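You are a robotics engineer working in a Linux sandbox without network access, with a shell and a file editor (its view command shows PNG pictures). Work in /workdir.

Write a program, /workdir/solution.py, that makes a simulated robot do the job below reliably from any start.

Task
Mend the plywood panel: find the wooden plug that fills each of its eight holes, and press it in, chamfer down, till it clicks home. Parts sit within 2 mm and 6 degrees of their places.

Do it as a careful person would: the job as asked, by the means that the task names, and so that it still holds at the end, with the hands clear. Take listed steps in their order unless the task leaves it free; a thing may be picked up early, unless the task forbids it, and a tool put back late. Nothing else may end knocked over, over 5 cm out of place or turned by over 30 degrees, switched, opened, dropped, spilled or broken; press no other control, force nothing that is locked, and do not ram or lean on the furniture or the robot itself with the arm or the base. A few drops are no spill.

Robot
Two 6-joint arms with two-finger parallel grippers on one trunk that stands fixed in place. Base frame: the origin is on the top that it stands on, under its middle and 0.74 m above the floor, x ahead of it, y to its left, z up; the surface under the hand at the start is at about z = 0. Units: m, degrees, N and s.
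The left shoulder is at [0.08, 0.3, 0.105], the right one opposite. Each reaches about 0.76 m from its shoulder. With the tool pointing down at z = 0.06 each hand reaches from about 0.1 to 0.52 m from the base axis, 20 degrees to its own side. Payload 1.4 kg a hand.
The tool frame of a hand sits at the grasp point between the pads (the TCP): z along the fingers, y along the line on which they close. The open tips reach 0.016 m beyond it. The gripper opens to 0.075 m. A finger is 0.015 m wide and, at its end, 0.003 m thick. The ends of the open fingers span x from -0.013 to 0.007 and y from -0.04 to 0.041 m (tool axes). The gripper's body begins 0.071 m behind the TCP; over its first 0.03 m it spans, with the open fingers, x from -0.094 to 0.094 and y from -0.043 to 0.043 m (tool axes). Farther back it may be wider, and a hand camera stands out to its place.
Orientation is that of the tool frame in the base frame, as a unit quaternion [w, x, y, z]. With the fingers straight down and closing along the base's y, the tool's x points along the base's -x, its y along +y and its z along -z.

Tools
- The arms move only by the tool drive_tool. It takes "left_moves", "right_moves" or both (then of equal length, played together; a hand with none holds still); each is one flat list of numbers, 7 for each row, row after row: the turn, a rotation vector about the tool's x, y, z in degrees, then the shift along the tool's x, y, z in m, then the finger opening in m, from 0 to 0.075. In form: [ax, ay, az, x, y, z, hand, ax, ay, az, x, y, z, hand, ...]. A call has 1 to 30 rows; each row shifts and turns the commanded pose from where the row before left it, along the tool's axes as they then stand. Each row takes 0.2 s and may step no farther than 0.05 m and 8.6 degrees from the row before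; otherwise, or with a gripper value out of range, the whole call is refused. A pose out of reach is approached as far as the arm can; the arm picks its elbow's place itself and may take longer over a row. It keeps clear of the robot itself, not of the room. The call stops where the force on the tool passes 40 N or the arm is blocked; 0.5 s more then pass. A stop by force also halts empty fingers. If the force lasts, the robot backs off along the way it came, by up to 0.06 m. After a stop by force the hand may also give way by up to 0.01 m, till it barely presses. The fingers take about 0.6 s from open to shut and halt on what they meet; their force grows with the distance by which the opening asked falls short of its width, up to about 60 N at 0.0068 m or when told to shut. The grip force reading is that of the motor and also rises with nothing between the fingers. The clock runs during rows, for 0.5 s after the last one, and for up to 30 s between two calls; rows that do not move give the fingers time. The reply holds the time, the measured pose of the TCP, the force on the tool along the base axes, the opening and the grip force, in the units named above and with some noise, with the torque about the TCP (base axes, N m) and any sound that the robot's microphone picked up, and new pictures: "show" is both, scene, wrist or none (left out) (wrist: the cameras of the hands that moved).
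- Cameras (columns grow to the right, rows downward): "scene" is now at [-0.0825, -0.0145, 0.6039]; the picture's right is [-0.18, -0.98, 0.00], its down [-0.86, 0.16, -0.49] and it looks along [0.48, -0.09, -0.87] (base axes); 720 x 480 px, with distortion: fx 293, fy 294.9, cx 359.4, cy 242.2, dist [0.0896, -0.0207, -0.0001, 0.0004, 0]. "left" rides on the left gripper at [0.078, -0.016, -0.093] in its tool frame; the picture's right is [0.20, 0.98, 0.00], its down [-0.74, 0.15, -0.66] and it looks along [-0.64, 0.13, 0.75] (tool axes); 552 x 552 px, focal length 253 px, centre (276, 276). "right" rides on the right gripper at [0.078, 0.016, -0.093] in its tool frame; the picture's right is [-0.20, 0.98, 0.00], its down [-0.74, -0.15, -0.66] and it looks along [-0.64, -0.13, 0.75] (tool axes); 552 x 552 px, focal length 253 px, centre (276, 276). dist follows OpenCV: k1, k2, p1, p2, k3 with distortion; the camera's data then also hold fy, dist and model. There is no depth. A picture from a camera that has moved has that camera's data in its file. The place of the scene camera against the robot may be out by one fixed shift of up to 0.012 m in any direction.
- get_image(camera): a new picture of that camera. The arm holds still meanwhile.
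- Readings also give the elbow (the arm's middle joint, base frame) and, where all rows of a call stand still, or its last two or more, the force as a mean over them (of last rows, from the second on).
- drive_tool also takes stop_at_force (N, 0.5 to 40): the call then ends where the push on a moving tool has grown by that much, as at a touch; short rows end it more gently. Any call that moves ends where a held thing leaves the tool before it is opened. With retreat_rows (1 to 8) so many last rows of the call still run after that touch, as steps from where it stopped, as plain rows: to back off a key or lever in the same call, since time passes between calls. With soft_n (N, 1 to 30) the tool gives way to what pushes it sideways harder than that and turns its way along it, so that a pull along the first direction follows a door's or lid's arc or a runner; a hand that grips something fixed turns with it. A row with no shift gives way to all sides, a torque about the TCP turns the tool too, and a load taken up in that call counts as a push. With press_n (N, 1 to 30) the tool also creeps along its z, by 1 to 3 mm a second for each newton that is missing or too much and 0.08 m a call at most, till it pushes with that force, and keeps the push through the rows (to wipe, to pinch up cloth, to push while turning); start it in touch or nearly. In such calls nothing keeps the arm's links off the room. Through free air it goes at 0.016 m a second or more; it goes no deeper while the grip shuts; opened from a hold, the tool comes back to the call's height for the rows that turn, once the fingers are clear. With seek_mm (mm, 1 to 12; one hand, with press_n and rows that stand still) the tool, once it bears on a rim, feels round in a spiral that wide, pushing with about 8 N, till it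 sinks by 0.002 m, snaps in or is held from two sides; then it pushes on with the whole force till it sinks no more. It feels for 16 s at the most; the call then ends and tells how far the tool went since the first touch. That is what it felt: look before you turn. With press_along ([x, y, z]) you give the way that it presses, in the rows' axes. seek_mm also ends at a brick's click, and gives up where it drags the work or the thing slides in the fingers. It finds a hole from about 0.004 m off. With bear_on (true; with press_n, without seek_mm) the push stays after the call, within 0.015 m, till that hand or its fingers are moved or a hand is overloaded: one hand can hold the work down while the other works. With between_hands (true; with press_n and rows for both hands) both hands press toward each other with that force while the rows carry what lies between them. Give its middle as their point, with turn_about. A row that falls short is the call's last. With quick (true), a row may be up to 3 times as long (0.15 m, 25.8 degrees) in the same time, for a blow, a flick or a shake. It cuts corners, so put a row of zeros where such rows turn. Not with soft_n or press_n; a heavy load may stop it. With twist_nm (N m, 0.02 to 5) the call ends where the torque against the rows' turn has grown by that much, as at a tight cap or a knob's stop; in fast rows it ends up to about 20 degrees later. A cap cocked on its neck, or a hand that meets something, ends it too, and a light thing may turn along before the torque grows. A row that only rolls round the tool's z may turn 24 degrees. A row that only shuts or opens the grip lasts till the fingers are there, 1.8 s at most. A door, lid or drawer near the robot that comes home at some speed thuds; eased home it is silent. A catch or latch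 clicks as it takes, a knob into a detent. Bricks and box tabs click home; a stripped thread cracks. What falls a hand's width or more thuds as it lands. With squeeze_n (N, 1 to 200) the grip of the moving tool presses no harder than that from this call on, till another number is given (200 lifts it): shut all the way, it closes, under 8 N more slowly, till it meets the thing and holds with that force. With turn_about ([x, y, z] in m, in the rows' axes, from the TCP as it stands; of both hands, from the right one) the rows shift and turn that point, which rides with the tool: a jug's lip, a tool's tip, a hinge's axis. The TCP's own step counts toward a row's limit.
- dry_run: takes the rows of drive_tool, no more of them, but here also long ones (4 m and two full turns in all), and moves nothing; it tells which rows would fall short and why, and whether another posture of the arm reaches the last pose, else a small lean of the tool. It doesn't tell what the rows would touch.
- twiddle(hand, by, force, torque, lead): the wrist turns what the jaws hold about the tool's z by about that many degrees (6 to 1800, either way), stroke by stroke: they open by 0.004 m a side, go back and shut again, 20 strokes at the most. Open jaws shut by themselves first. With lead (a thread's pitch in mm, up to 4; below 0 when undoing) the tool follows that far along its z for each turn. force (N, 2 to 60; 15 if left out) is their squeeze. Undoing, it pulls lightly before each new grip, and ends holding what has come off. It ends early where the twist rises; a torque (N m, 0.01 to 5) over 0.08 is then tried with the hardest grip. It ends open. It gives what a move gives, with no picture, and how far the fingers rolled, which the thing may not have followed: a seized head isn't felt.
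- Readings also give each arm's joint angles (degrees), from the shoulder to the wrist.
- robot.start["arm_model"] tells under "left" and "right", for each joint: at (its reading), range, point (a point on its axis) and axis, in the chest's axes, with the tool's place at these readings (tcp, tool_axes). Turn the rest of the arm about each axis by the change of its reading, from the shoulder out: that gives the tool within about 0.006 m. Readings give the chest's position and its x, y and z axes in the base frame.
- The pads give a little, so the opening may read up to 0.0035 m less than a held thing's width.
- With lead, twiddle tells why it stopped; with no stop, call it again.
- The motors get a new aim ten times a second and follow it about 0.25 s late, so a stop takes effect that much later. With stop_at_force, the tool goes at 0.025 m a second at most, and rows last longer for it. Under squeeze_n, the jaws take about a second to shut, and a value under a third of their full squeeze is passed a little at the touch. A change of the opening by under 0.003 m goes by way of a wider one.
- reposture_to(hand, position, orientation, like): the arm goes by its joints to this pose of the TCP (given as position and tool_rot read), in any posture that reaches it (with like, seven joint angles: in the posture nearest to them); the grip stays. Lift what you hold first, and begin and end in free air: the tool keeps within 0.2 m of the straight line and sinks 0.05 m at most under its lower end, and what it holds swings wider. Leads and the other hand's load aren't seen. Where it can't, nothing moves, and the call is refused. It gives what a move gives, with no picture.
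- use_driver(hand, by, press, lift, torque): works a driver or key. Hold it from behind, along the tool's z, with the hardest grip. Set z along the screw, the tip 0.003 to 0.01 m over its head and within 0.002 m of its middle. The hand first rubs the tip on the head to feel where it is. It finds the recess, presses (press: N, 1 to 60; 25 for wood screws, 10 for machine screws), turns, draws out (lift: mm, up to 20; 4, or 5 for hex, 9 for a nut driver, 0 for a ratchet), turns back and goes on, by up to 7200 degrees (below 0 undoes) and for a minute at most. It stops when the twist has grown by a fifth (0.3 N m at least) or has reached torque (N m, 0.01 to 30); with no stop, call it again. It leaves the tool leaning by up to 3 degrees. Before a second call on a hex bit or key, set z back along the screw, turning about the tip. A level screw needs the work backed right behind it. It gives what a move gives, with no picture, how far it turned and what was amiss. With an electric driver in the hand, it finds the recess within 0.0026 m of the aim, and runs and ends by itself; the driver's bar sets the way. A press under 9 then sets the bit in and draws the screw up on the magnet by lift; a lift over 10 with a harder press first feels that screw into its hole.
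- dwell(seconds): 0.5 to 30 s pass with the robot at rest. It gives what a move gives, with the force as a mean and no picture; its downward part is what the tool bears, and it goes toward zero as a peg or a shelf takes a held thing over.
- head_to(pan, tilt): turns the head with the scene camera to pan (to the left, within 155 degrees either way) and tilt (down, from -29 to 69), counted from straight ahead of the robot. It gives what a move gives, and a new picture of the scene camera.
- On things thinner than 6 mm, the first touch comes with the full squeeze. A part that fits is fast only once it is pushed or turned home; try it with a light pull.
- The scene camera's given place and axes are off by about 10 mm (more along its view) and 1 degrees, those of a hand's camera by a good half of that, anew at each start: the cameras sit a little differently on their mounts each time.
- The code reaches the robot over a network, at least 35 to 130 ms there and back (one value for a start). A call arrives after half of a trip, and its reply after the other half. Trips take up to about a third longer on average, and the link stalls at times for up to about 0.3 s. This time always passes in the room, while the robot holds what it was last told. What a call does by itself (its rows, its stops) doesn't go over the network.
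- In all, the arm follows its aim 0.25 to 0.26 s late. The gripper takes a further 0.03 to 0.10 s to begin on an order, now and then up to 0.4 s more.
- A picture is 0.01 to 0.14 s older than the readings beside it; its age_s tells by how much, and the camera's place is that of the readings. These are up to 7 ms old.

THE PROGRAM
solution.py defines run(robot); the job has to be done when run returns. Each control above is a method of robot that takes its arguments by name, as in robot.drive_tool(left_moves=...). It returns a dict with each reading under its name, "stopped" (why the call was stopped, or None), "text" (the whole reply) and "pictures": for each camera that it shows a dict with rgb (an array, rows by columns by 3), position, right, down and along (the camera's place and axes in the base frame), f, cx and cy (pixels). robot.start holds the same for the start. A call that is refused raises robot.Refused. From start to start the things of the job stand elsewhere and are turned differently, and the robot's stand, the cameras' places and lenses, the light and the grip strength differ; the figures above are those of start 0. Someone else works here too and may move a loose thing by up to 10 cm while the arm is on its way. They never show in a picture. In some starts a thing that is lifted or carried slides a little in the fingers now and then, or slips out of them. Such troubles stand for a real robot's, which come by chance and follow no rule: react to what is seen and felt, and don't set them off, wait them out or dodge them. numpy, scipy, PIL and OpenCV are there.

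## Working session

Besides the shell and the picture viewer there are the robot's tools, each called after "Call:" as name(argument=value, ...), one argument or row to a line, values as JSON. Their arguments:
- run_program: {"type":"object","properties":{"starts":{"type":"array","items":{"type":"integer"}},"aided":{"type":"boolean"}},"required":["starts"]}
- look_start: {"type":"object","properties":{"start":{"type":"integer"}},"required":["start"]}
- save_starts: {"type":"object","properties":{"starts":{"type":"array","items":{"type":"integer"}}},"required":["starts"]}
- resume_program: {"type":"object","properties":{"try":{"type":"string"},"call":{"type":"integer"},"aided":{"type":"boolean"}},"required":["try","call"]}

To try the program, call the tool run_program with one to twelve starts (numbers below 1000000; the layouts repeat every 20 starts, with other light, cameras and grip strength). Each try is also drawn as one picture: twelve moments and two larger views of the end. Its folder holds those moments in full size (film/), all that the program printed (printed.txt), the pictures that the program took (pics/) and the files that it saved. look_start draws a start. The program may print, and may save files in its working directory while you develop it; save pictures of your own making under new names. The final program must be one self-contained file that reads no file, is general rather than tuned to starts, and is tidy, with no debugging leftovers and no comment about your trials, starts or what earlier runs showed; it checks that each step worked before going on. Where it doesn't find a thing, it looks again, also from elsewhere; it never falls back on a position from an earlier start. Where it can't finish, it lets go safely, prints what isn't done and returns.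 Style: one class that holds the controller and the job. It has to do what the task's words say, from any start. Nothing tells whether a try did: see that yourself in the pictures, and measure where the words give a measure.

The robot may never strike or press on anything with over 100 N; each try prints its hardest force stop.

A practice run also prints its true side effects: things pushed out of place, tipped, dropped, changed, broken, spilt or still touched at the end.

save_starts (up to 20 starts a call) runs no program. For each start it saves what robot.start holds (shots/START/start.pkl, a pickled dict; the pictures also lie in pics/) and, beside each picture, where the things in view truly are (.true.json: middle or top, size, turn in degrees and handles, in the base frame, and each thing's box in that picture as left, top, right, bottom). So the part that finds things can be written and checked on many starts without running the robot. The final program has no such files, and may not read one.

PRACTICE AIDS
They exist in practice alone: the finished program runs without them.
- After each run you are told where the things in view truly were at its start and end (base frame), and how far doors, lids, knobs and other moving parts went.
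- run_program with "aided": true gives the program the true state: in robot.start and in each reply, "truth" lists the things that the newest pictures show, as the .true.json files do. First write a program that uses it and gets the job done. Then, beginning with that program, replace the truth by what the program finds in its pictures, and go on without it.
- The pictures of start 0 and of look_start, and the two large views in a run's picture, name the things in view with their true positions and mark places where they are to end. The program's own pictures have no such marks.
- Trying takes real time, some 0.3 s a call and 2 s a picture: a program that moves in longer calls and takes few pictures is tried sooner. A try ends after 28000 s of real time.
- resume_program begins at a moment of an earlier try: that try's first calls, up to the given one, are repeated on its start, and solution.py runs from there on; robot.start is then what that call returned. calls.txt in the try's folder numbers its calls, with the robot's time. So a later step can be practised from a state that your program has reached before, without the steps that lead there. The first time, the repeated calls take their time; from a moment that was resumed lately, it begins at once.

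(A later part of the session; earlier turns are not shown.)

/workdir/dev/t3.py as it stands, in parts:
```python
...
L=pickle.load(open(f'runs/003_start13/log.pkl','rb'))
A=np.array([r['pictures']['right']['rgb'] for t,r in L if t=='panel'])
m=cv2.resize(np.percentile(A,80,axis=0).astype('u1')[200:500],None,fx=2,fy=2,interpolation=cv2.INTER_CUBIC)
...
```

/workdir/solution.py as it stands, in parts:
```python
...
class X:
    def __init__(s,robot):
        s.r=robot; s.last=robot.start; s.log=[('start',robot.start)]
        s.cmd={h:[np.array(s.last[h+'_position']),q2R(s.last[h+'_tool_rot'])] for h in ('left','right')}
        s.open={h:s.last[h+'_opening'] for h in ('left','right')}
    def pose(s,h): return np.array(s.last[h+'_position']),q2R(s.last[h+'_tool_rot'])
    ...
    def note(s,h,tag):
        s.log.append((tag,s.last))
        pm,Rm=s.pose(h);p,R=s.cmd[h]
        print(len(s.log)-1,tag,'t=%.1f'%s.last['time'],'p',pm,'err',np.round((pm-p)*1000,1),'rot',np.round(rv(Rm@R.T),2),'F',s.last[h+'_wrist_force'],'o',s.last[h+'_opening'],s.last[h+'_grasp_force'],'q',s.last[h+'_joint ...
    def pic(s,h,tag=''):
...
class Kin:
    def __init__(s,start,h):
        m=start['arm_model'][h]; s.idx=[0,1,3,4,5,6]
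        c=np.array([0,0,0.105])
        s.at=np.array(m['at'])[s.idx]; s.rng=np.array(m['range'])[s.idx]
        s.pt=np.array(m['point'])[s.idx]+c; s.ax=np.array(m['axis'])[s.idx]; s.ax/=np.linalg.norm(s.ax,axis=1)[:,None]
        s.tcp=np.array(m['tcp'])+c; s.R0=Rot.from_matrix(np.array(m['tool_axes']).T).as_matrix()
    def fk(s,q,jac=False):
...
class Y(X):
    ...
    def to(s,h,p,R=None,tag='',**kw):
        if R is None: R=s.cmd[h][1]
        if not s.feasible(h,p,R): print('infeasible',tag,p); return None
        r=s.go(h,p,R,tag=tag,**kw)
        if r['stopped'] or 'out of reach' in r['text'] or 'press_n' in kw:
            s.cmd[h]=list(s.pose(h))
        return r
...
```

View /workdir/z.png

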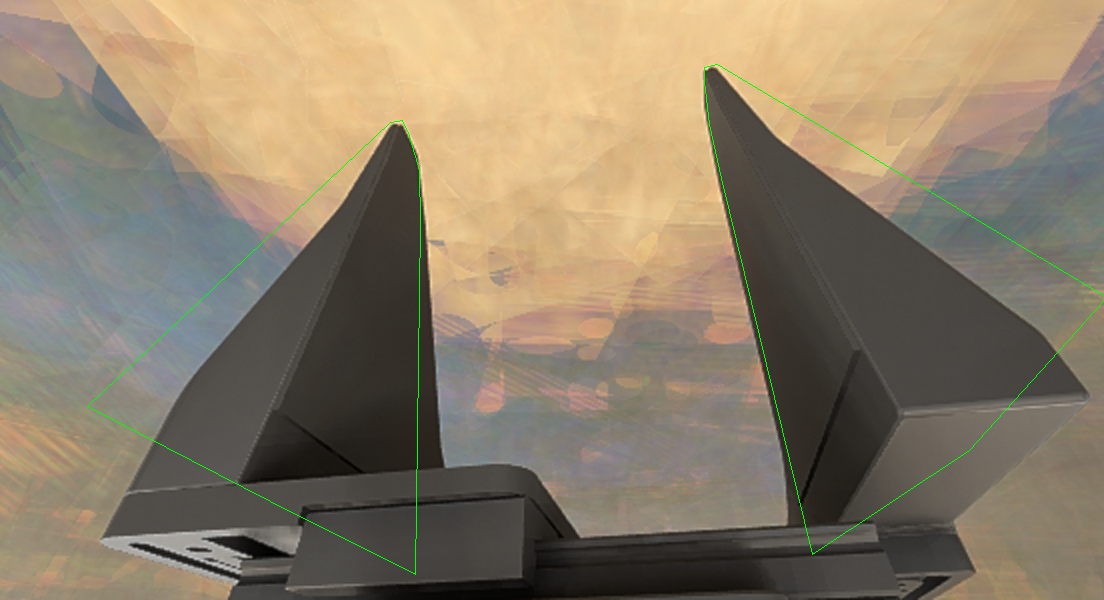

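```bash
cd /workdir; cat > dev/a_head.py <<'EOF'
"""Mend the plywood panel: find the plug for each hole and press it home."""

from types import SimpleNamespace as Record

import cv2
import numpy as np
from scipy.ndimage import gaussian_filter1d, map_coordinates
from scipy.optimize import least_squares
from scipy.spatial.transform import Rotation

# The parts (m).
HOLE_COUNT = 8
PANEL = Record(kind="board", length=0.44, width=0.24)
PANEL_TOP = 0.024
HOLE_DEPTH = 0.008
PLAY = 0.0004            # by so much a hole is larger than its plug
PLUG_HEIGHT = 0.016
BOAT_END = 0.004         # width of a boat's blunt ends
TRAY_FLOOR = 0.004

# The hands (tool frame, m); a finger's y counts from its pad.
HANDS = ("left", "right")
JOINTS = [0, 1, 3, 4, 5, 6]
OPEN = 0.075
TIP = np.array([0.0062, 0.0015, 0.016])
FINGER = 1e-3 * np.array([[7, 0, 16], [7, 3, 16], [-4, 0, 16], [-4, 3, 16], [-12, 0, 6],
                          [-52, 0, -44], [13, 0, -65], [13, 22, -55], [-45, 22, -50]])
BODY_ROW = 395           # below this row a hand camera shows only the gripper and the far room
DOWN = np.diag([-1.0, 1.0, -1.0, 1.0])

# How far an arm may differ from its model: joint zeros, sag of the joints per metre of lever,
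# and turn and shift of its foot and of its camera.
DEG = np.pi / 180
ARM_SPREAD = np.r_[np.full(6, 3 * DEG), np.array([0.01, 2, 3, 10, 6, 0.01]) * DEG,
                   0.7 * DEG, 0.7 * DEG, 0.01 * DEG, 0.012, 0.012, 0.008,
                   np.full(3, 0.6 * DEG), np.full(3, 0.008)]
EDGE_BLOOM = 0.22        # px by which bright areas seem to swell


# ---------------------------------------------------------------- poses and outlines

def motion(step):
    """The pose made of a rotation vector and a shift."""
    pose = np.eye(4)
    pose[:3, :3] = cv2.Rodrigues(np.array(step[:3], float))[0]
    pose[:3, 3] = step[3:]
    return pose


def step_of(pose):
    return np.r_[Rotation.from_matrix(pose[:3, :3]).as_rotvec(), pose[:3, 3]]


def inverse(pose):
    back = np.eye(4)
    back[:3, :3] = pose[:3, :3].T
    back[:3, 3] = -pose[:3, :3].T @ pose[:3, 3]
    return back


def shift(x, y, z):
    return motion([0, 0, 0, x, y, z])


def level(x, y, z, yaw):
    return motion([0, 0, yaw, x, y, z])


def yaw_of(pose):
    return np.arctan2(pose[1, 0], pose[0, 0])


def wrap(angle, period=2 * np.pi):
    return (angle + period / 2) % period - period / 2


def carry(pose, points):
    return points @ pose[:3, :3].T + pose[:3, 3]


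def outline(shape, count=72):
    """Points round a shape in its own plane, with their outward normals."""
    half, side = shape.length / 2, shape.width / 2
    along = 1 - (np.arange(count // 2) + 0.5) * 4 / count
    if shape.kind == "board":
        points = np.r_[np.c_[np.full(len(along), half), -along * side],
                       np.c_[along * half, np.full(len(along), side)]]
        normals = np.repeat(np.eye(2), len(along), axis=0)
    elif shape.kind == "boat":
        bulge = side - BOAT_END / 2
        radius = (half ** 2 + bulge ** 2) / (2 * bulge)
        normals = np.c_[along * half / radius, np.sqrt(1 - (along * half / radius) ** 2)]
        points = radius * normals + [0, side - radius]
    else:
        straight = along[1::3] if shape.kind == "oval" else along[:0]
        angles = np.pi * ((np.arange(len(along) - len(straight)) + 0.5)
                          / (len(along) - len(straight)) - 0.5)
        normals = np.r_[np.c_[np.cos(angles), np.sin(angles)], np.tile([0, 1], (len(straight), 1))]
        points = side * normals + np.outer(np.r_[np.ones(len(angles)), straight], [half - side, 0])
    return (np.pad(np.r_[points, -points], ((0, 0), (0, 1))),
            np.pad(np.r_[normals, -normals], ((0, 0), (0, 1))))


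def placed(shape, pose):
    points, normals = outline(shape)
    return carry(pose, points), normals @ pose[:3, :3].T


# ---------------------------------------------------------------- pictures

def project(view, points):
    """Pixels of points given in the camera's frame."""
    ray = points[:, :2] / np.maximum(points[:, 2:], 1e-3)
    r2 = np.minimum((ray ** 2).sum(1, keepdims=True), 3.0)
    return ray * (1 + view.bend[0] * r2 + view.bend[1] * r2 ** 2) * view.focal + view.centre


def pixels(view, points):
    return project(view, carry(inverse(view.pose), points))


def overhead(view, frame, half_x, half_y, cell):
    """The picture as seen from straight above the plane of a frame, and where that is known."""
    xs, ys = np.meshgrid(np.arange(-half_x, half_x, cell), np.arange(-half_y, half_y, cell))
    uv = pixels(view, carry(frame, np.c_[xs.ravel(), ys.ravel(), np.zeros(xs.size)]))
    uv = np.clip(uv, -9, 4000).reshape(*xs.shape, 2).astype(np.float32)
    known = cv2.remap(view.clear, uv, None, cv2.INTER_NEAREST) > 0
    return cv2.remap(view.rgb, uv, None, cv2.INTER_LINEAR), known, np.dstack([xs, ys])


def woody(rgb):
    """Where a picture has the warm colour of wood, lit or shaded."""
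    red, blue = rgb[..., 0], rgb[..., 2]
    return (red - blue > 0.17 * red + 9) | ((red > 225) & (red > blue))


def lit_wood(rgb, known):
    wood = woody(rgb) & known
    return wood & (rgb[..., 0] > 0.6 * np.percentile(rgb[..., 0][wood], 80)) if wood.any() else wood


def blobs(mask, known):
    """The patches of a mask that lie wholly in the known part of the picture."""
    count, labels = cv2.connectedComponents(mask.astype(np.uint8), connectivity=4)
    unknown = np.pad(~known[1:-1, 1:-1], 1, constant_values=True).astype(np.uint8)
    cut = set(np.unique(labels[cv2.dilate(unknown, np.ones((3, 3), np.uint8)) > 0]))
    sizes = np.bincount(labels.ravel())
    return [labels == k for k in range(1, count) if k not in cut and sizes[k] >= 6]


def spread_of(points):
    """Middle, direction, length and width of a patch of points."""
    middle = points.mean(0)
    axis = np.linalg.eigh(np.cov(points.T))[1][:, 1]
    return (middle, wrap(np.arctan2(axis[1], axis[0]), np.pi),
            np.ptp(points @ axis), np.ptp(points @ [-axis[1], axis[0]]))


def find_edges(view, pose, points, normals, reach):
    """Search across an outline, at a pose in the camera's frame, for the last step up to bright.

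    The normals point to the bright side. Gives the edge pixels, the normals in the picture,
    which points could be seen and which of these have an edge.
    """
    inside = carry(pose, points)
    uv = project(view, inside)
    tangent = project(view, carry(pose, points + 1e-4 * np.cross([0, 0, 1], normals))) - uv
    across = np.c_[tangent[:, 1], -tangent[:, 0]] / (np.hypot(*tangent.T)[:, None] + 1e-12)
    outward = project(view, carry(pose, points + 1e-4 * normals)) - uv
    across *= np.sign((outward * across).sum(1))[:, None]
    steps = np.arange(-reach - 2, reach + 2.01, 0.25)
    track = (uv[:, None] + steps[None, :, None] * across[:, None]).T[::-1]
    clear = map_coordinates(view.clear, track, order=0).T > 0
    seen = (inside[:, 2] > 0.03) & clear[:, np.abs(steps) <= 1.5].all(1)
    profile = map_coordinates(view.rgb[..., 0], track, order=1, mode="nearest").T
    slope = 4 * gaussian_filter1d(profile, max(2.5, reach / 3), axis=1, order=1)
    slope *= clear
    usable = clear & np.roll(clear, 4, 1) & np.roll(clear, -4, 1) & (np.abs(steps) <= reach)
    peaks = (usable & (slope >= np.roll(slope, 1, 1)) & (slope > np.roll(slope, -1, 1))
             & (slope > np.maximum(0.45 * (slope * usable).max(1, keepdims=True), 4)))
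    last = np.clip(len(steps) - 1 - np.argmax(peaks[:, ::-1], 1), 1, len(steps) - 2)
    before, at, after = (slope[np.arange(len(last)), last + k] for k in (-1, 0, 1))
    offset = steps[last] + 0.125 * (before - after) / np.minimum(before - 2 * at + after, -1e-6)
    return uv + (offset + EDGE_BLOOM)[:, None] * across, across, seen, seen & peaks.any(1)


def fit_outline(view, guess, points, normals, spread, reaches):
    """Fit an outline to the picture's edges, from a guess of its pose that holds to a spread.

    Poses are in the camera's frame. Gives the pose, the information that the picture holds
    about it, and the share of the visible outline that lies on an edge.
    """
    step, prior = np.zeros(6), np.diag(1 / np.asarray(spread) ** 2)
    for reach in reaches:
        edge, across, seen, found = find_edges(view, guess @ motion(step), points, normals, reach)
        edge, across, used = edge[found], across[found], points[found]
        for _ in range(4):
            pose = guess @ motion(step)
            inside = carry(pose, used)
            miss = ((project(view, inside) - edge) * across).sum(1)
            pull = across * view.focal / inside[:, 2:]
            pull = np.c_[pull, -(pull * inside[:, :2]).sum(1) / inside[:, 2]] @ pose[:3, :3]
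            jacobian = np.c_[np.cross(used, pull), pull]
            scale = reach / 4
            weighted = jacobian.T / (scale ** 2 + miss ** 2)
            information = weighted @ jacobian
            change = np.linalg.solve(information + prior, -weighted @ miss - prior @ step)
            step = step_of(motion(step) @ motion(change))
    return Record(pose=guess @ motion(step), information=information, seen=int(seen.sum()),
                  support=(np.abs(miss) < 0.8).sum() / max(seen.sum(), 1))


def fingertips(view, expected):
    """The pixels of both fingertips, if both stand out against bright wood."""
    tips = []
    for u, v in np.round(expected).astype(int):
        patch = cv2.resize(view.rgb[v - 26:v + 26, u - 26:u + 26], None, fx=4, fy=4)
        bright = np.median(patch[:40, :, 0])
        dark = (patch[..., 0] < (bright + np.percentile(patch[..., 0], 3)) / 2).astype(np.uint8)
        labels = cv2.connectedComponents(dark)[1]
        low = labels[-1][labels[-1] > 0]
        if not len(low) or not (woody(patch) | (dark > 0)).mean() > 0.96:
            return None
        rows, columns = np.nonzero(labels == np.bincount(low).argmax())
        top = rows < rows.min() + 6
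        if rows.min() < 8 or np.ptp(columns[rows < rows.min() + 24]) > 56:
            return None
        tips.append([u - 26 + (columns[top].mean() - 1.5) / 4, v - 26 + (rows.min() - 2) / 4])
    return np.array(tips)


def locate_panel(view, centre, half, yaws):
    """The level pose at which the panel's shape best covers wood that has holes in it."""
    cell = 0.004
    rgb, known, grid = overhead(view, level(*centre, PANEL_TOP, 0), half, half, cell)
    wood = lit_wood(rgb, known)
    other = known & ~wood & (rgb[..., 2] > rgb[..., 0] + 8)
    score = wood.astype(np.float32) - other
    holes = np.zeros_like(score)
    for blob in blobs(~wood, known):
        if blob.sum() * cell ** 2 < 0.003 and rgb[blob].mean(0)[0] > rgb[blob].mean(0)[2]:
            holes += blob / blob.sum()
    span = np.arange(-70, 71) * cell
    best = None
    for yaw in yaws:
        u = np.abs(span[None] * np.cos(yaw) + span[:, None] * np.sin(yaw)) - PANEL.length / 2
        v = np.abs(span[:, None] * np.cos(yaw) - span[None] * np.sin(yaw)) - PANEL.width / 2
        inside, rim = np.maximum(u, v) < 0, np.maximum(u, v) < 0.03
        fit = cv2.filter2D(score, -1, (2.0 * inside - rim) / inside.sum(), borderType=0)
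        count = cv2.filter2D(holes, -1, 1.0 * inside, borderType=0)
        fit = np.where(count > 0.9, fit + 0.1 * count, -1)
        at = np.unravel_index(fit.argmax(), fit.shape)
        if fit[at] > (0.3 if best is None else best[0]):
            best = fit[at], level(*(centre + grid[at]), PANEL_TOP, yaw)
    return None if best is None else best[1]
EOF
cat > dev/b_arm.py <<'EOF'


class Unfinished(Exception):
    pass


class PanelMender:
    """The controller and the job."""

    def __init__(self, robot):
        self.robot = robot
        self.reading = robot.start
        self.arms = {hand: self.new_arm(hand) for hand in HANDS}
        self.panel = None        # pose of the middle of its top
        self.holes = []

    # ------------------------------------------------------------ the arms' model

    def new_arm(self, hand):
        start = self.robot.start
        model, chest = start["arm_model"][hand], np.array(start["chest position"])
        axes = np.array(model["axis"])[JOINTS]
        home = shift(*(chest + model["tcp"]))
        home[:3, :3] = Rotation.from_matrix(np.array(model["tool_axes"]).T).as_matrix()
        return Record(at=np.radians(model["at"])[JOINTS], limits=np.radians(model["range"])[JOINTS],
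                      points=chest + np.array(model["point"])[JOINTS], home=home,
                      axes=axes / np.linalg.norm(axes, axis=1, keepdims=True),
                      mount=inverse(self.read_pose(hand)) @ self.camera_pose(start["pictures"][hand]),
                      errors=np.zeros(len(ARM_SPREAD)), aim=self.read_pose(hand), opening=OPEN,
                      sightings=[], tips=[])

    @staticmethod
    def camera_pose(picture):
        pose = shift(*picture["position"])
        axes = np.c_[picture["right"], picture["down"], picture["along"]]
        pose[:3, :3] = Rotation.from_matrix(axes).as_matrix()
        return pose

    def read_pose(self, hand):
        pose = shift(*self.reading[hand + "_position"])
        pose[:3, :3] = Rotation.from_quat(np.roll(self.reading[hand + "_tool_rot"], -1)).as_matrix()
        return pose

    def chain(self, hand, joints):
        """The tool's pose as the motors reckon it, and the joints' points and axes."""
        arm, pose, points, axes = self.arms[hand], np.eye(4), [], []
        for point, axis, angle in zip(arm.points, arm.axes, joints - arm.at):
            points.append(carry(pose, point))
            axes.append(pose[:3, :3] @ axis)
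            turn = motion([*(axis * angle), 0, 0, 0])
            turn[:3, 3] = point - turn[:3, :3] @ point
            pose = pose @ turn
        return pose @ arm.home, np.array(points), np.array(axes)

    def true_pose(self, hand, joints, errors=None):
        """Where the tool truly is at these joint readings."""
        errors = self.arms[hand].errors if errors is None else errors
        _, points, axes = self.chain(hand, joints)
        lever = points[5] - points
        sag = errors[6:12] * (lever[:, 0] * axes[:, 1] - lever[:, 1] * axes[:, 0])
        foot = shift(*points[0])
        return foot @ motion(errors[12:18]) @ inverse(foot) @ self.chain(hand, joints + errors[:6] + sag)[0]

    def true_mount(self, hand, errors=None):
        arm = self.arms[hand]
        return arm.mount @ motion((arm.errors if errors is None else errors)[18:])

    def solve(self, hand, pose, joints, true=True):
        """The joint readings that put the tool at a pose, or None."""
        for _ in range(40):
            read, points, axes = self.chain(hand, joints)
            now = self.true_pose(hand, joints) if true else read
            miss = np.r_[0.3 * step_of(pose @ inverse(now))[:3], pose[:3, 3] - now[:3, 3]]
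            if np.linalg.norm(miss) < 1e-5:
                return joints
            jacobian = np.r_[0.3 * axes.T, np.cross(axes, read[:3, 3] - points).T]
            change = np.linalg.solve(jacobian.T @ jacobian + 1e-5 * np.eye(6), jacobian.T @ miss)
            joints = joints + change * min(1, 0.4 / np.abs(change).max())
        return None

    def joints(self, hand):
        rough = np.radians(self.reading[hand + "_joint angles"])[JOINTS]
        fine = self.solve(hand, self.read_pose(hand), rough, true=False)
        return rough if fine is None else fine

    def tool(self, hand):
        return self.true_pose(hand, self.joints(hand))

    def bearing(self, hand, point):
        x, y = point[:2] - self.arms[hand].points[0, :2]
        return np.arctan2(y, x)

    def posture(self, hand, pose):
        """Joint readings for a pose that keep off the joints' ends and a stretched elbow, or None."""
        arm, bearing = self.arms[hand], self.bearing(hand, pose[:3, 3])
        seed = arm.at.copy()
        seed[0] += bearing * arm.axes[0, 2]
        seed[5] += wrap(yaw_of(pose @ DOWN) - bearing) * arm.axes[5, 2]
        joints = self.solve(hand, pose, seed)
        if joints is None or joints[2] < 22 * DEG:
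            return None
        free = (joints > arm.limits[:, 0] + 3 * DEG) & (joints < arm.limits[:, 1] - 3 * DEG)
        return joints if free.all() else None

    def leaning(self, hand, point, heading, lean):
        """The tool at a point with its camera looking along a heading, fingers leaning outward."""
        bearing = self.bearing(hand, point)
        return (level(*point, bearing) @ motion([0, -lean, 0, 0, 0, 0])
                @ level(0, 0, 0, heading - bearing) @ DOWN)

    def upright(self, hand, point, heading, most=45):
        """The pose at a point and heading that leans least, or None if it is out of reach."""
        for lean in np.arange(0, most + 1, 3) * DEG:
            pose = self.leaning(hand, point, heading, lean)
            if self.posture(hand, pose) is not None:
                return pose
        return None

    # ------------------------------------------------------------ moving

    def drive(self, hand, aims, opening=None, rest=1, **options):
        """Send the commanded pose through a list of aims; tells whether it got through."""
        arm, rows = self.arms[hand], []
        arm.opening = arm.opening if opening is None else float(np.clip(opening, 0, OPEN))
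        for aim in list(aims) + [(list(aims) or [arm.aim])[-1]] * rest:
            step = step_of(inverse(arm.aim) @ aim)
            rows.append([*np.degrees(step[:3]).tolist(), *step[3:].tolist(), arm.opening])
            arm.aim = aim
        for first in range(0, len(rows), 30):
            moves = {hand + "_moves": sum(rows[first:first + 30], [])}
            self.reading = self.robot.drive_tool(**moves, **options)
            cut_short = bool(self.reading["stopped"]) or "out of reach" in self.reading["text"]
            if cut_short or "press_n" in options:
                arm.aim = self.read_pose(hand)
            if cut_short:
                return False
        return True

    def move(self, hand, pose, pace=0.035, **options):
        """Take the tool to a pose, straight if it is near and by the joints if it is far."""
        arm = self.arms[hand]
        goal = self.posture(hand, pose)
        if goal is None:
            raise Unfinished(f"the {hand} hand cannot reach {np.round(pose[:3, 3], 3)}")
        begin = self.solve(hand, arm.aim, self.joints(hand), true=False)
        begin = self.joints(hand) if begin is None else begin
        way = step_of(inverse(arm.aim) @ self.chain(hand, goal)[0])
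        near = np.linalg.norm(way[3:]) < 0.07 and np.abs(goal - begin).max() < 25 * DEG
        for count in range(1, 200):
            parts = np.arange(1, count + 1) / count
            aims = [arm.aim @ motion(way * part) if near else
                    self.chain(hand, begin + (goal - begin) * part)[0] for part in parts]
            steps = np.array([step_of(inverse(a) @ b) for a, b in zip([arm.aim] + aims, aims)])
            if (np.linalg.norm(steps[:, :3], axis=1).max() < 8.4 * DEG
                    and np.linalg.norm(steps[:, 3:], axis=1).max() < pace):
                break
        return self.drive(hand, aims, **options)

    # ------------------------------------------------------------ seeing

    def look(self, camera):
        """A new picture, with the camera's true pose and the part that the hand leaves clear."""
        self.reading = self.robot.get_image(camera=camera)
        return self.view_of(camera)

    def view_of(self, camera):
        picture = self.reading["pictures"][camera]
        view = Record(hand=camera, rgb=picture["rgb"].astype(np.float32),
                      focal=np.array([picture["f"], picture.get("fy", picture["f"])]),
                      centre=np.array([picture["cx"], picture["cy"]]),
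                      bend=picture.get("dist", [0, 0]), pose=self.camera_pose(picture),
                      clear=np.ones(picture["rgb"].shape[:2], np.uint8))
        if camera in HANDS:
            view.joints, view.opening = self.joints(camera), self.reading[camera + "_opening"]
            self.register(view)
        return view

    def register(self, view):
        """Bring a hand camera's pose and its mask of the fingers up to the present calibration."""
        mount = self.true_mount(view.hand)
        view.tool = self.true_pose(view.hand, view.joints)
        view.pose = view.tool @ mount
        hidden = np.zeros_like(view.clear)
        for side in (-1, 1):
            finger = (FINGER + [0, view.opening / 2, 0]) * [1, side, 1]
            corners = np.round(project(view, carry(inverse(mount), finger))).astype(np.int32)
            cv2.fillConvexPoly(hidden, cv2.convexHull(corners), 1)
        margin = 5 if self.arms[view.hand].tips else 31
        view.clear = 1 - cv2.dilate(hidden, np.ones((margin, margin), np.uint8))
        view.clear[BODY_ROW:] = 0

    def tip_pixels(self, view, errors=None):
        tips = (TIP + [0, view.opening / 2, 0]) * [[1, -1, 1], [1, 1, 1]]
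        return project(view, carry(inverse(self.true_mount(view.hand, errors)), tips))

    # ------------------------------------------------------------ the panel

    def panel_outline(self, view, pose, holes):
        """The rims of the holes and those edges of the panel that face away from the camera."""
        points, normals = outline(PANEL)
        camera = inverse(pose)[:3, 3]
        away = ((points - camera) * normals).sum(1) > 0.005
        parts = [(points[away], -normals[away])] + [placed(hole, hole.pose) for hole in holes]
        return [np.concatenate(part) for part in zip(*parts)]

    def fit_panel(self, view, spread, reaches):
        guess = inverse(view.pose) @ self.panel
        holes = [hole for hole in self.holes if not hole.filled]
        return fit_outline(view, guess, *self.panel_outline(view, guess, holes), spread, reaches)

    def calibrate(self, hand, move_panel):
        """Fit the arm's errors, and the panel's place if asked, to what its camera has seen."""
        arm, size = self.arms[hand], len(ARM_SPREAD)
        weights = []
        for view in arm.sightings:
            back = inverse(view.fit.pose)
            lever = np.cross(back[:3, 3], np.eye(3)).T
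            noise = np.block([[np.eye(3), np.zeros((3, 3))], [lever, np.eye(3)]]) * np.repeat([0.13 * DEG, 0.0004], 3)
            covariance = np.linalg.inv(view.fit.information + np.eye(6)) + noise @ noise.T
            weights.append(np.linalg.inv(np.linalg.cholesky(covariance)))

        def unpack(x):
            return x[:size] * ARM_SPREAD, self.panel @ level(*(0.03 * x[size:size + 2]), 0, 0.1 * x[-1]) if move_panel else self.panel

        def misses(x):
            errors, panel = unpack(x)
            mount = self.true_mount(hand, errors)
            poses = [weight @ step_of(inverse(self.true_pose(hand, view.joints, errors) @ mount @ view.fit.pose) @ panel)
                     for view, weight in zip(arm.sightings, weights)]
            tips = [(self.tip_pixels(view, errors) - found).ravel() / 0.6 for view, found in arm.tips]
            return np.concatenate([x, *poses, *tips])

        x = np.r_[arm.errors / ARM_SPREAD, np.zeros(3 * move_panel)]
        arm.errors, self.panel = unpack(least_squares(misses, x, loss="soft_l1", f_scale=3, max_nfev=6).x)
        for view in arm.sightings:
            self.register(view)

    def note_holes(self, view):
        """Add the holes that a picture shows for the first time."""
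        frame = view.pose @ view.fit.pose
        rgb, known, grid = overhead(view, frame, PANEL.length / 2 - 0.005, PANEL.width / 2 - 0.005, 0.001)
        for blob in blobs(~lit_wood(rgb, known), known):
            middle, yaw, length, width = spread_of(grid[blob])
            new = all(np.hypot(*(hole.pose[:2, 3] - middle)) > 0.03 for hole in self.holes)
            if new and 0.012 < width < 0.06 and length < 0.12 and blob.sum() * 1e-6 > 0.6 * length * width:
                self.holes.append(Record(kind="round" if length < 1.35 * width else "oval", length=length + 0.001,
                                         width=width + 0.001, pose=level(*middle, 0, yaw), filled=False, plug=None))

    def measure_hole(self, hole, views, reach):
        """Fit a hole's place, size and kind of shape to its rim in all pictures of the panel."""
        rim = []
        for view in views:
            edge, _, _, found = find_edges(view, view.fit.pose, *placed(hole, hole.pose), reach)
            camera = inverse(view.fit.pose)
            rays = np.c_[(edge[found] - view.centre) / view.focal, np.ones(found.sum())] @ camera[:3, :3].T
            depth = -camera[2, 3] / rays[:, 2:]
            rim.append(np.c_[camera[:2, 3] + rays[:, :2] * depth, view.focal[0] / depth])
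        rim = np.concatenate(rim)

        def shaped(kind, x):
            return Record(kind=kind, length=x[3 if kind != "round" else 4], width=x[4], pose=level(x[0], x[1], 0, x[2] * (kind != "round")))

        def misses(x, kind):
            points, normals = (part[:, :2] for part in placed(shaped(kind, x), shaped(kind, x).pose))
            nearest = ((rim[:, None, :2] - points) ** 2).sum(2).argmin(1)
            return ((rim[:, :2] - points[nearest]) * normals[nearest]).sum(1) * rim[:, 2]

        x = np.r_[hole.pose[:2, 3], yaw_of(hole.pose), hole.length, hole.width]
        fits = {kind: least_squares(misses, x, args=(kind,), loss="cauchy", f_scale=reach / 5, x_scale=[1, 1, 30, 1, 1], max_nfev=12)
                for kind in (["round"] if hole.kind == "round" else ["oval", "boat"])}
        kind = min(fits, key=lambda name: fits[name].cost)
        vars(hole).update(vars(shaped(kind, fits[kind].x)))

    def sight_panel(self, hand, point, heading, lean):
        """Look at the panel from a pose, and improve the arm's calibration by it."""
        arm = self.arms[hand]
        pose = self.leaning(hand, point, heading, lean)
        if self.posture(hand, pose) is None:
            pose = self.upright(hand, point, heading)
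        if pose is None:
            return
        self.move(hand, pose, opening=OPEN)
        view = self.look(hand)
        found = fingertips(view, self.tip_pixels(view))
        if found is not None and len(arm.tips) < 3:
            arm.tips.append((view, found))
        rough = len(arm.sightings) < 2
        guess = self.panel
        if rough:
            guess = locate_panel(view, self.panel[:2, 3], 0.32, yaw_of(self.panel) + np.arange(-8, 9, 2) * DEG)
            if guess is None:
                return
        guess = inverse(view.pose) @ guess
        view.fit = fit_outline(view, guess, *self.panel_outline(view, guess, self.holes),
                               np.repeat([5 * DEG, 0.02], 3), (30, 24, 16, 10, 6, 3, 2) if rough else (16, 10, 6, 3, 2))
        if view.fit.support > 0.6 and view.fit.seen > 30:
            arm.sightings.append(view)
            self.calibrate(hand, hand == "right")
        return view

    def survey(self):
        """Find the panel, map its holes and calibrate the right arm on it."""
        self.panel = locate_panel(self.view_of("scene"), np.array([0.35, -0.1]), 0.7, np.arange(-180, 0, 3) * DEG)
        views = self.arms["right"].sightings
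        for across, along, height, roll, lean in [(0.03, 0, 0.15, 0, 6), (0.02, 0.09, 0.13, 70, 0), (-0.05, 0.12, 0.09, 80, 0), (0.07, 0.13, 0.08, 60, 0), (0.1, 0.06, 0.12, 0, 25),
                                                  (-0.04, 0, 0.10, 0, -10), (0.08, -0.1, 0.08, 0, 0), (0.05, -0.12, 0.17, -60, 20), (-0.04, -0.12, 0.08, -80, 0), (0.03, 0, 0.09, -90, 0)]:
            point = np.r_[self.panel[:2, 3] + [across, along], height]
            count = len(views)
            self.sight_panel("right", point, self.bearing("right", point) + roll * DEG, lean * DEG)
            if len(views) >= 3 and len(views) > count:
                self.refine_map(views, 4)
        for _ in range(2):
            self.refine_map(views, 2)
        self.calibrate("right", True)

    def refine_map(self, views, reach):
        for view in views:
            self.note_holes(view)
        for hole in self.holes:
            self.measure_hole(hole, views, reach)
        for view in views:
            view.fit = fit_outline(view, view.fit.pose, *self.panel_outline(view, view.fit.pose, self.holes), np.repeat([1 * DEG, 0.004], 3), (reach, 2))

    def calibrate_left(self):
        for x, y, height, roll, lean in [(-0.02, 0.2, 0.14, -20, 15), (0.04, 0.2, 0.09, -50, 15), (-0.1, 0.17, 0.08, 20, 0), (-0.06, 0.14, 0.12, 50, 25), (0.06, 0.26, 0.13, -80, 5), (0.0, 0.12, 0.10, -15, 30)]:
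            point = np.r_[self.panel[:2, 3] + [x, y], height]
            self.sight_panel("left", point, self.bearing("left", point) + roll * DEG, lean * DEG)
EOF
cat > dev/dbg.py <<'EOF'


import pickle, time, traceback, os
np.set_printoptions(precision=4,suppress=True,linewidth=200)
LOG=[]
def log(*a):
    with open('dbg.txt','a') as f: print(*a,file=f)
class Rec:
    def __init__(s,r): s.r=r; s.start=r.start; s.Refused=r.Refused; LOG.append(('start',{},r.start))
    def __getattr__(s,n):
        f=getattr(s.r,n)
        def g(**k):
            r=f(**k); LOG.append((n,k,r)); return r
        return g
def tr(name):
    for n,k,r in LOG[::-1]:
        for t in r.get('truth',[]):
            if t['name']==name: return t
def savestate(m,fn):
    d={k:v for k,v in vars(m).items() if k not in('robot',)}
    pickle.dump(d,open(fn,'wb'))
def savelog():
    pickle.dump(LOG,open('log.pkl','wb'))
EOF
cat > dev/e3.py <<'EOF'
def run(robot):
    m=PanelMender(Rec(robot))
    try:
        t=time.process_time()
        m.survey(); log('cpu',time.process_time()-t)
        for v in m.arms['right'].sightings: log(v.fit.seen,round(v.fit.support,2),step_of(inverse(m.panel)@v.pose@v.fit.pose)*[57.3,57.3,57.3,1e3,1e3,1e3])
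        for h in m.holes: log(h.kind,np.round(np.r_[h.pose[:2,3],h.length,h.width]*1e3,2),round(yaw_of(h.pose)/DEG,2))
        log('panel',m.panel[:3,3],yaw_of(m.panel)/DEG,tr('plywood panel'))
        m.move('right',m.upright('right',np.array([0.3,-0.45,0.12]),-0.5))
        m.calibrate_left()
        for v in m.arms['left'].sightings: log(v.fit.seen,round(v.fit.support,2),step_of(inverse(m.panel)@v.pose@v.fit.pose)*[57.3,57.3,57.3,1e3,1e3,1e3])
        for h in HANDS: log(h,len(m.arms[h].tips),np.round(m.arms[h].errors/ARM_SPREAD,1),[np.round(m.tip_pixels(v)-f,1).ravel() for v,f in m.arms[h].tips])
        for t in [t for t in LOG[0][2]['truth'] if t['name']=='plug tray']:
            h='left' if t['centre'][1]>-0.3 else 'right'
            for dx,z,roll in [(0,0.12,0),(0.03,0.07,-50),(0.04,0.07,40),(-0.04,0.05,-70)]:
                p=np.r_[np.array(t['centre'][:2])+[dx,0],z];P=m.upright(h,p,m.bearing(h,p)+roll*DEG)
                if P is not None: m.move(h,P);m.look(h)
        savestate(m,'state.pkl')
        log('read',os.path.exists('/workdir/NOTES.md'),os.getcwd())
    except Exception: log(traceback.format_exc())
    savelog()
EOF
cat dev/a_head.py dev/b_arm.py dev/dbg.py dev/e3.py > solution.py
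```

```text
(no output)
```

Call:
run_program(
  starts=[3],
  aided=true,
)

```text
start 3: the program ran to its end; ended at 3 s after 2 calls; force stops 0; side effects: none; picture: runs/004_start3/film.png
truly, at the start (base frame, m): plywood panel middle [0.294, -0.266, 0.012], turned -90.0 degrees; medium round plug middle [0.436, -0.604, 0.012], turned -96.0 degrees; small boat plug middle [0.349, 0.083, 0.012], turned -110.0 degrees; tiny round plug middle [0.356, 0.173, 0.012], turned -96.0 degrees; large oval plug middle [0.279, 0.161, 0.012], turned -88.0 degrees; small oval plug middle [0.431, -0.701, 0.012], turned -131.0 degrees; large round plug middle [0.427, 0.158, 0.012], turned -96.0 degrees; large boat plug middle [0.359, -0.651, 0.012], turned -84.0 degrees; small round plug middle [0.275, 0.066, 0.012], turned -96.0 degrees; plug tray middle [0.35, 0.113, 0.006], turned -96.0 degrees; sound board middle [0.666, 0.054, 0.036], turned -90.0 degrees; sound board middle [0.67, 0.051, 0.012], turned -89.0 degrees; plug tray middle [0.43, -0.659, 0.006], turned -96.0 degrees
truly, at the end (base frame, m): plywood panel middle [0.294, -0.266, 0.012], turned -90.0 degrees; medium round plug middle [0.436, -0.604, 0.012], turned -96.0 degrees; small boat plug middle [0.349, 0.083, 0.012], turned -110.0 degrees; tiny round plug middle [0.356, 0.173, 0.012], turned -96.0 degrees; large oval plug middle [0.279, 0.161, 0.012], turned -88.0 degrees; large round plug middle [0.427, 0.158, 0.012], turned -96.0 degrees; small round plug middle [0.275, 0.066, 0.012], turned -96.0 degrees; plug tray middle [0.35, 0.113, 0.006], turned -96.0 degrees; sound board middle [0.666, 0.054, 0.036], turned -90.0 degrees; sound board middle [0.67, 0.051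, 0.012], turned -89.0 degrees; plug tray middle [0.43, -0.659, 0.006], turned -96.0 degrees
```

```bash
cd /workdir; cat $(ls -d runs/* | tail -1)/dbg.txt
```

```text
Traceback (most recent call last):
  File "solution.py", line 610, in run
    m.survey(); log('cpu',time.process_time()-t)
    ~~~~~~~~^^
  File "solution.py", line 564, in survey
    self.sight_panel("right", point, self.bearing("right", point) + roll * DEG, lean * DEG)
    ~~~~~~~~~~~~~~~~^^^^^^^^^^^^^^^^^^^^^^^^^^^^^^^^^^^^^^^^^^^^^^^^^^^^^^^^^^^^^^^^^^^^^^^
  File "solution.py", line 538, in sight_panel
    view = self.look(hand)
  File "solution.py", line 419, in look
    return self.view_of(camera)
           ~~~~~~~~~~~~^^^^^^^^
  File "solution.py", line 429, in view_of
    view.joints, view.opening = self.joints(camera), self.reading[camera + "_opening"]
                                ~~~~~~~~~~~^^^^^^^^
  File "solution.py", line 337, in joints
    rough = np.radians(self.reading[hand + "_joint angles"])[JOINTS]
                       ~~~~~~~~~~~~^^^^^^^^^^^^^^^^^^^^^^^^
KeyError: 'right_joint angles'
```

```bash
cd /workdir; python3 -c "
import pickle
L=pickle.load(open('runs/004_start3/log.pkl','rb'))
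r=L[-1][2];print(r.keys(),r['text']);print({k:v for k,v in r['pictures']['right'].items() if k!='rgb'})"
```

```text
dict_keys(['stopped', 'text', 'taken', 'truth', 'pictures']) taken
{'position': array([ 0.2365, -0.2591,  0.2347]), 'right': array([0.0579, 0.998 , 0.022 ]), 'down': array([ 0.6878, -0.0559,  0.7237]), 'along': array([ 0.7236, -0.0267, -0.6897]), 'f': 253.0, 'cx': 276.0, 'cy': 276.0, 'age_s': 0.115}
```

```bash
cd /workdir; python3 - <<'EOF'
s=open('dev/b_arm.py').read()
s=s.replace('''    def joints(self, hand):
        rough = np.radians(self.reading[hand + "_joint angles"])[JOINTS]
        fine = self.solve(hand, self.read_pose(hand), rough, true=False)
''','''    def joints(self, hand, read=None):
        """The joint readings, made finer by a reading of the tool's pose."""
        rough = np.radians(self.reading[hand + "_joint angles"])[JOINTS]
        fine = self.solve(hand, self.read_pose(hand) if read is None else read, rough, true=False)
''')
s=s.replace('''        self.reading = self.robot.get_image(camera=camera)
        return self.view_of(camera)

    def view_of(self, camera):
        picture = self.reading["pictures"][camera]
''','''        return self.view_of(camera, self.robot.get_image(camera=camera))

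    def view_of(self, camera, reply):
        picture = reply["pictures"][camera]
''')
s=s.replace('''            view.joints, view.opening = self.joints(camera), self.reading[camera + "_opening"]
''','''            view.joints = self.joints(camera, view.pose @ inverse(self.arms[camera].mount))
            view.opening = self.reading[camera + "_opening"]
''')
s=s.replace('self.view_of("scene")','self.view_of("scene", self.robot.start)')
open('dev/b_arm.py','w').write(s)
EOF
cat dev/a_head.py dev/b_arm.py dev/dbg.py dev/e3.py > solution.py
```

```text
(no output)
```

Call:
run_program(
  starts=[3],
  aided=true,
)

```text
start 3: the program ran to its end; ended at 96 s after 49 calls; force stops 0; side effects: none; picture: runs/005_start3/film.png
truly, at the start (base frame, m): plywood panel middle [0.294, -0.266, 0.012], turned -90.0 degrees; medium round plug middle [0.436, -0.604, 0.012], turned -96.0 degrees; small boat plug middle [0.349, 0.083, 0.012], turned -110.0 degrees; tiny round plug middle [0.356, 0.173, 0.012], turned -96.0 degrees; large oval plug middle [0.279, 0.161, 0.012], turned -88.0 degrees; small oval plug middle [0.431, -0.701, 0.012], turned -131.0 degrees; large round plug middle [0.427, 0.158, 0.012], turned -96.0 degrees; large boat plug middle [0.359, -0.651, 0.012], turned -84.0 degrees; small round plug middle [0.275, 0.066, 0.012], turned -96.0 degrees; plug tray middle [0.35, 0.113, 0.006], turned -96.0 degrees; sound board middle [0.666, 0.054, 0.036], turned -90.0 degrees; sound board middle [0.67, 0.051, 0.012], turned -89.0 degrees; plug tray middle [0.43, -0.659, 0.006], turned -96.0 degrees
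truly, at the end (base frame, m): plywood panel middle [0.294, -0.266, 0.012], turned -90.0 degrees; medium round plug middle [0.436, -0.604, 0.012], turned -96.0 degrees; small boat plug middle [0.349, 0.083, 0.012], turned -110.0 degrees; tiny round plug middle [0.356, 0.173, 0.012], turned -96.0 degrees; large oval plug middle [0.279, 0.161, 0.012], turned -88.0 degrees; small oval plug middle [0.431, -0.701, 0.012], turned -131.0 degrees; large round plug middle [0.427, 0.158, 0.012], turned -96.0 degrees; large boat plug middle [0.359, -0.651, 0.012], turned -84.0 degrees; small round plug middle [0.275, 0.066, 0.012], turned -96.0 degrees; plug tray middle [0.43, -0.659, 0.006], turned -96.0 degrees; plug tray middle [0.35, 0.113, 0.006], turned -96.0 degrees; sound board middle [0.666, 0.054, 0.036], turned -90.0 degrees; sound board middle [0.67, 0.051, 0.012], turned -89.0 degrees
```

```bash
cd /workdir; cat $(ls -d runs/* | tail -1)/dbg.txt
```

```text
cpu 28.956141580999997
549 0.99 [ 0.106  -0.0098  0.1905 -0.3598  0.298   0.1256]
297 0.97 [ 0.0071  0.0029  0.1215 -0.8267 -0.5827  0.2973]
341 1.0 [ 0.1293  0.1309  0.0831 -0.6161  0.1819 -0.3496]
252 0.94 [-0.0879  0.0115 -0.2937  0.0674  0.2599 -0.2352]
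171 1.0 [-0.2459  0.0097 -0.1784  0.3471 -0.1433  0.5058]
464 0.99 [-0.149  -0.0755 -0.0849  1.2689 -0.8265 -0.0226]
189 0.99 [ 0.2198 -0.0954 -0.2266  0.1638  1.7668  0.1239]
301 0.99 [-0.1106  0.2293 -0.1064 -0.688   0.0716  0.0336]
285 1.0 [ 0.0193 -0.0674 -0.0537  0.3002  0.1223 -0.3056]
374 1.0 [-0.0562 -0.0072  0.1749 -0.5318 -1.0597 -0.0132]
round [ 41.14 -37.81  20.38  20.38] 0.0
round [-67.    39.11  40.25  40.25] 0.0
round [149.06  33.2   25.35  25.35] 0.0
boat [55.97 62.17 82.57 28.28] 0.11
oval [-149.96   66.1    46.19   20.49] -0.14
boat [-51.9  -70.9   58.73  18.35] -0.02
round [-157.93  -51.9    30.33   30.33] 0.0
oval [158.07 -63.79  62.07  30.41] 0.03
panel [ 0.271  -0.2666  0.024 ] -89.94542963593537 {'name': 'plywood panel', 'centre': [0.294, -0.266, 0.012], 'size': [0.44, 0.24, 0.024], 'yaw': -90.0, 'tilt': 0, 'foot_top_z': [0.0, 0.024]}
504 0.99 [ 0.0269 -0.0325 -0.0939  0.3585 -0.3529 -0.3487]
510 0.99 [-0.027  -0.0053 -0.0146 -0.3488  0.3443  0.179 ]
170 0.98 [-0.0454  0.0651  0.0387  0.1103 -0.2522  0.5386]
513 1.0 [ 0.0174 -0.035   0.1156 -0.47    0.712   0.0199]
403 1.0 [ 0.0514  0.0299  0.0529 -0.8775  0.4294 -0.1807]
484 0.99 [-0.0183  0.1364 -0.219   0.8729 -1.8154 -0.3898]
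left 1 [-0.  -0.4  0.4 -0.2 -0.1 -0.9  0.   0.6  0.1  0.8 -0.   0.   1.1 -1.1  0.  -1.8 -0.3  0.1 -0.4  0.1 -0.6  0.2 -0.2  0.3] [array([-0.2, -0.3, -0.6,  0.2])]
right 2 [-0.   0.   0.   1.7 -0.1 -0.5 -0.   0.5  0.7  0.7  0.   0.   0.1 -1.4  0.   0.  -0.  -0.5 -0.1  1.  -0.3 -0.5 -0.3  0.4] [array([  0.1,  -0.7, -21.3,   7.5]), array([ 0.1, -0.2,  0.2, -0.5])]
read True /workdir/runs/005_start3
```

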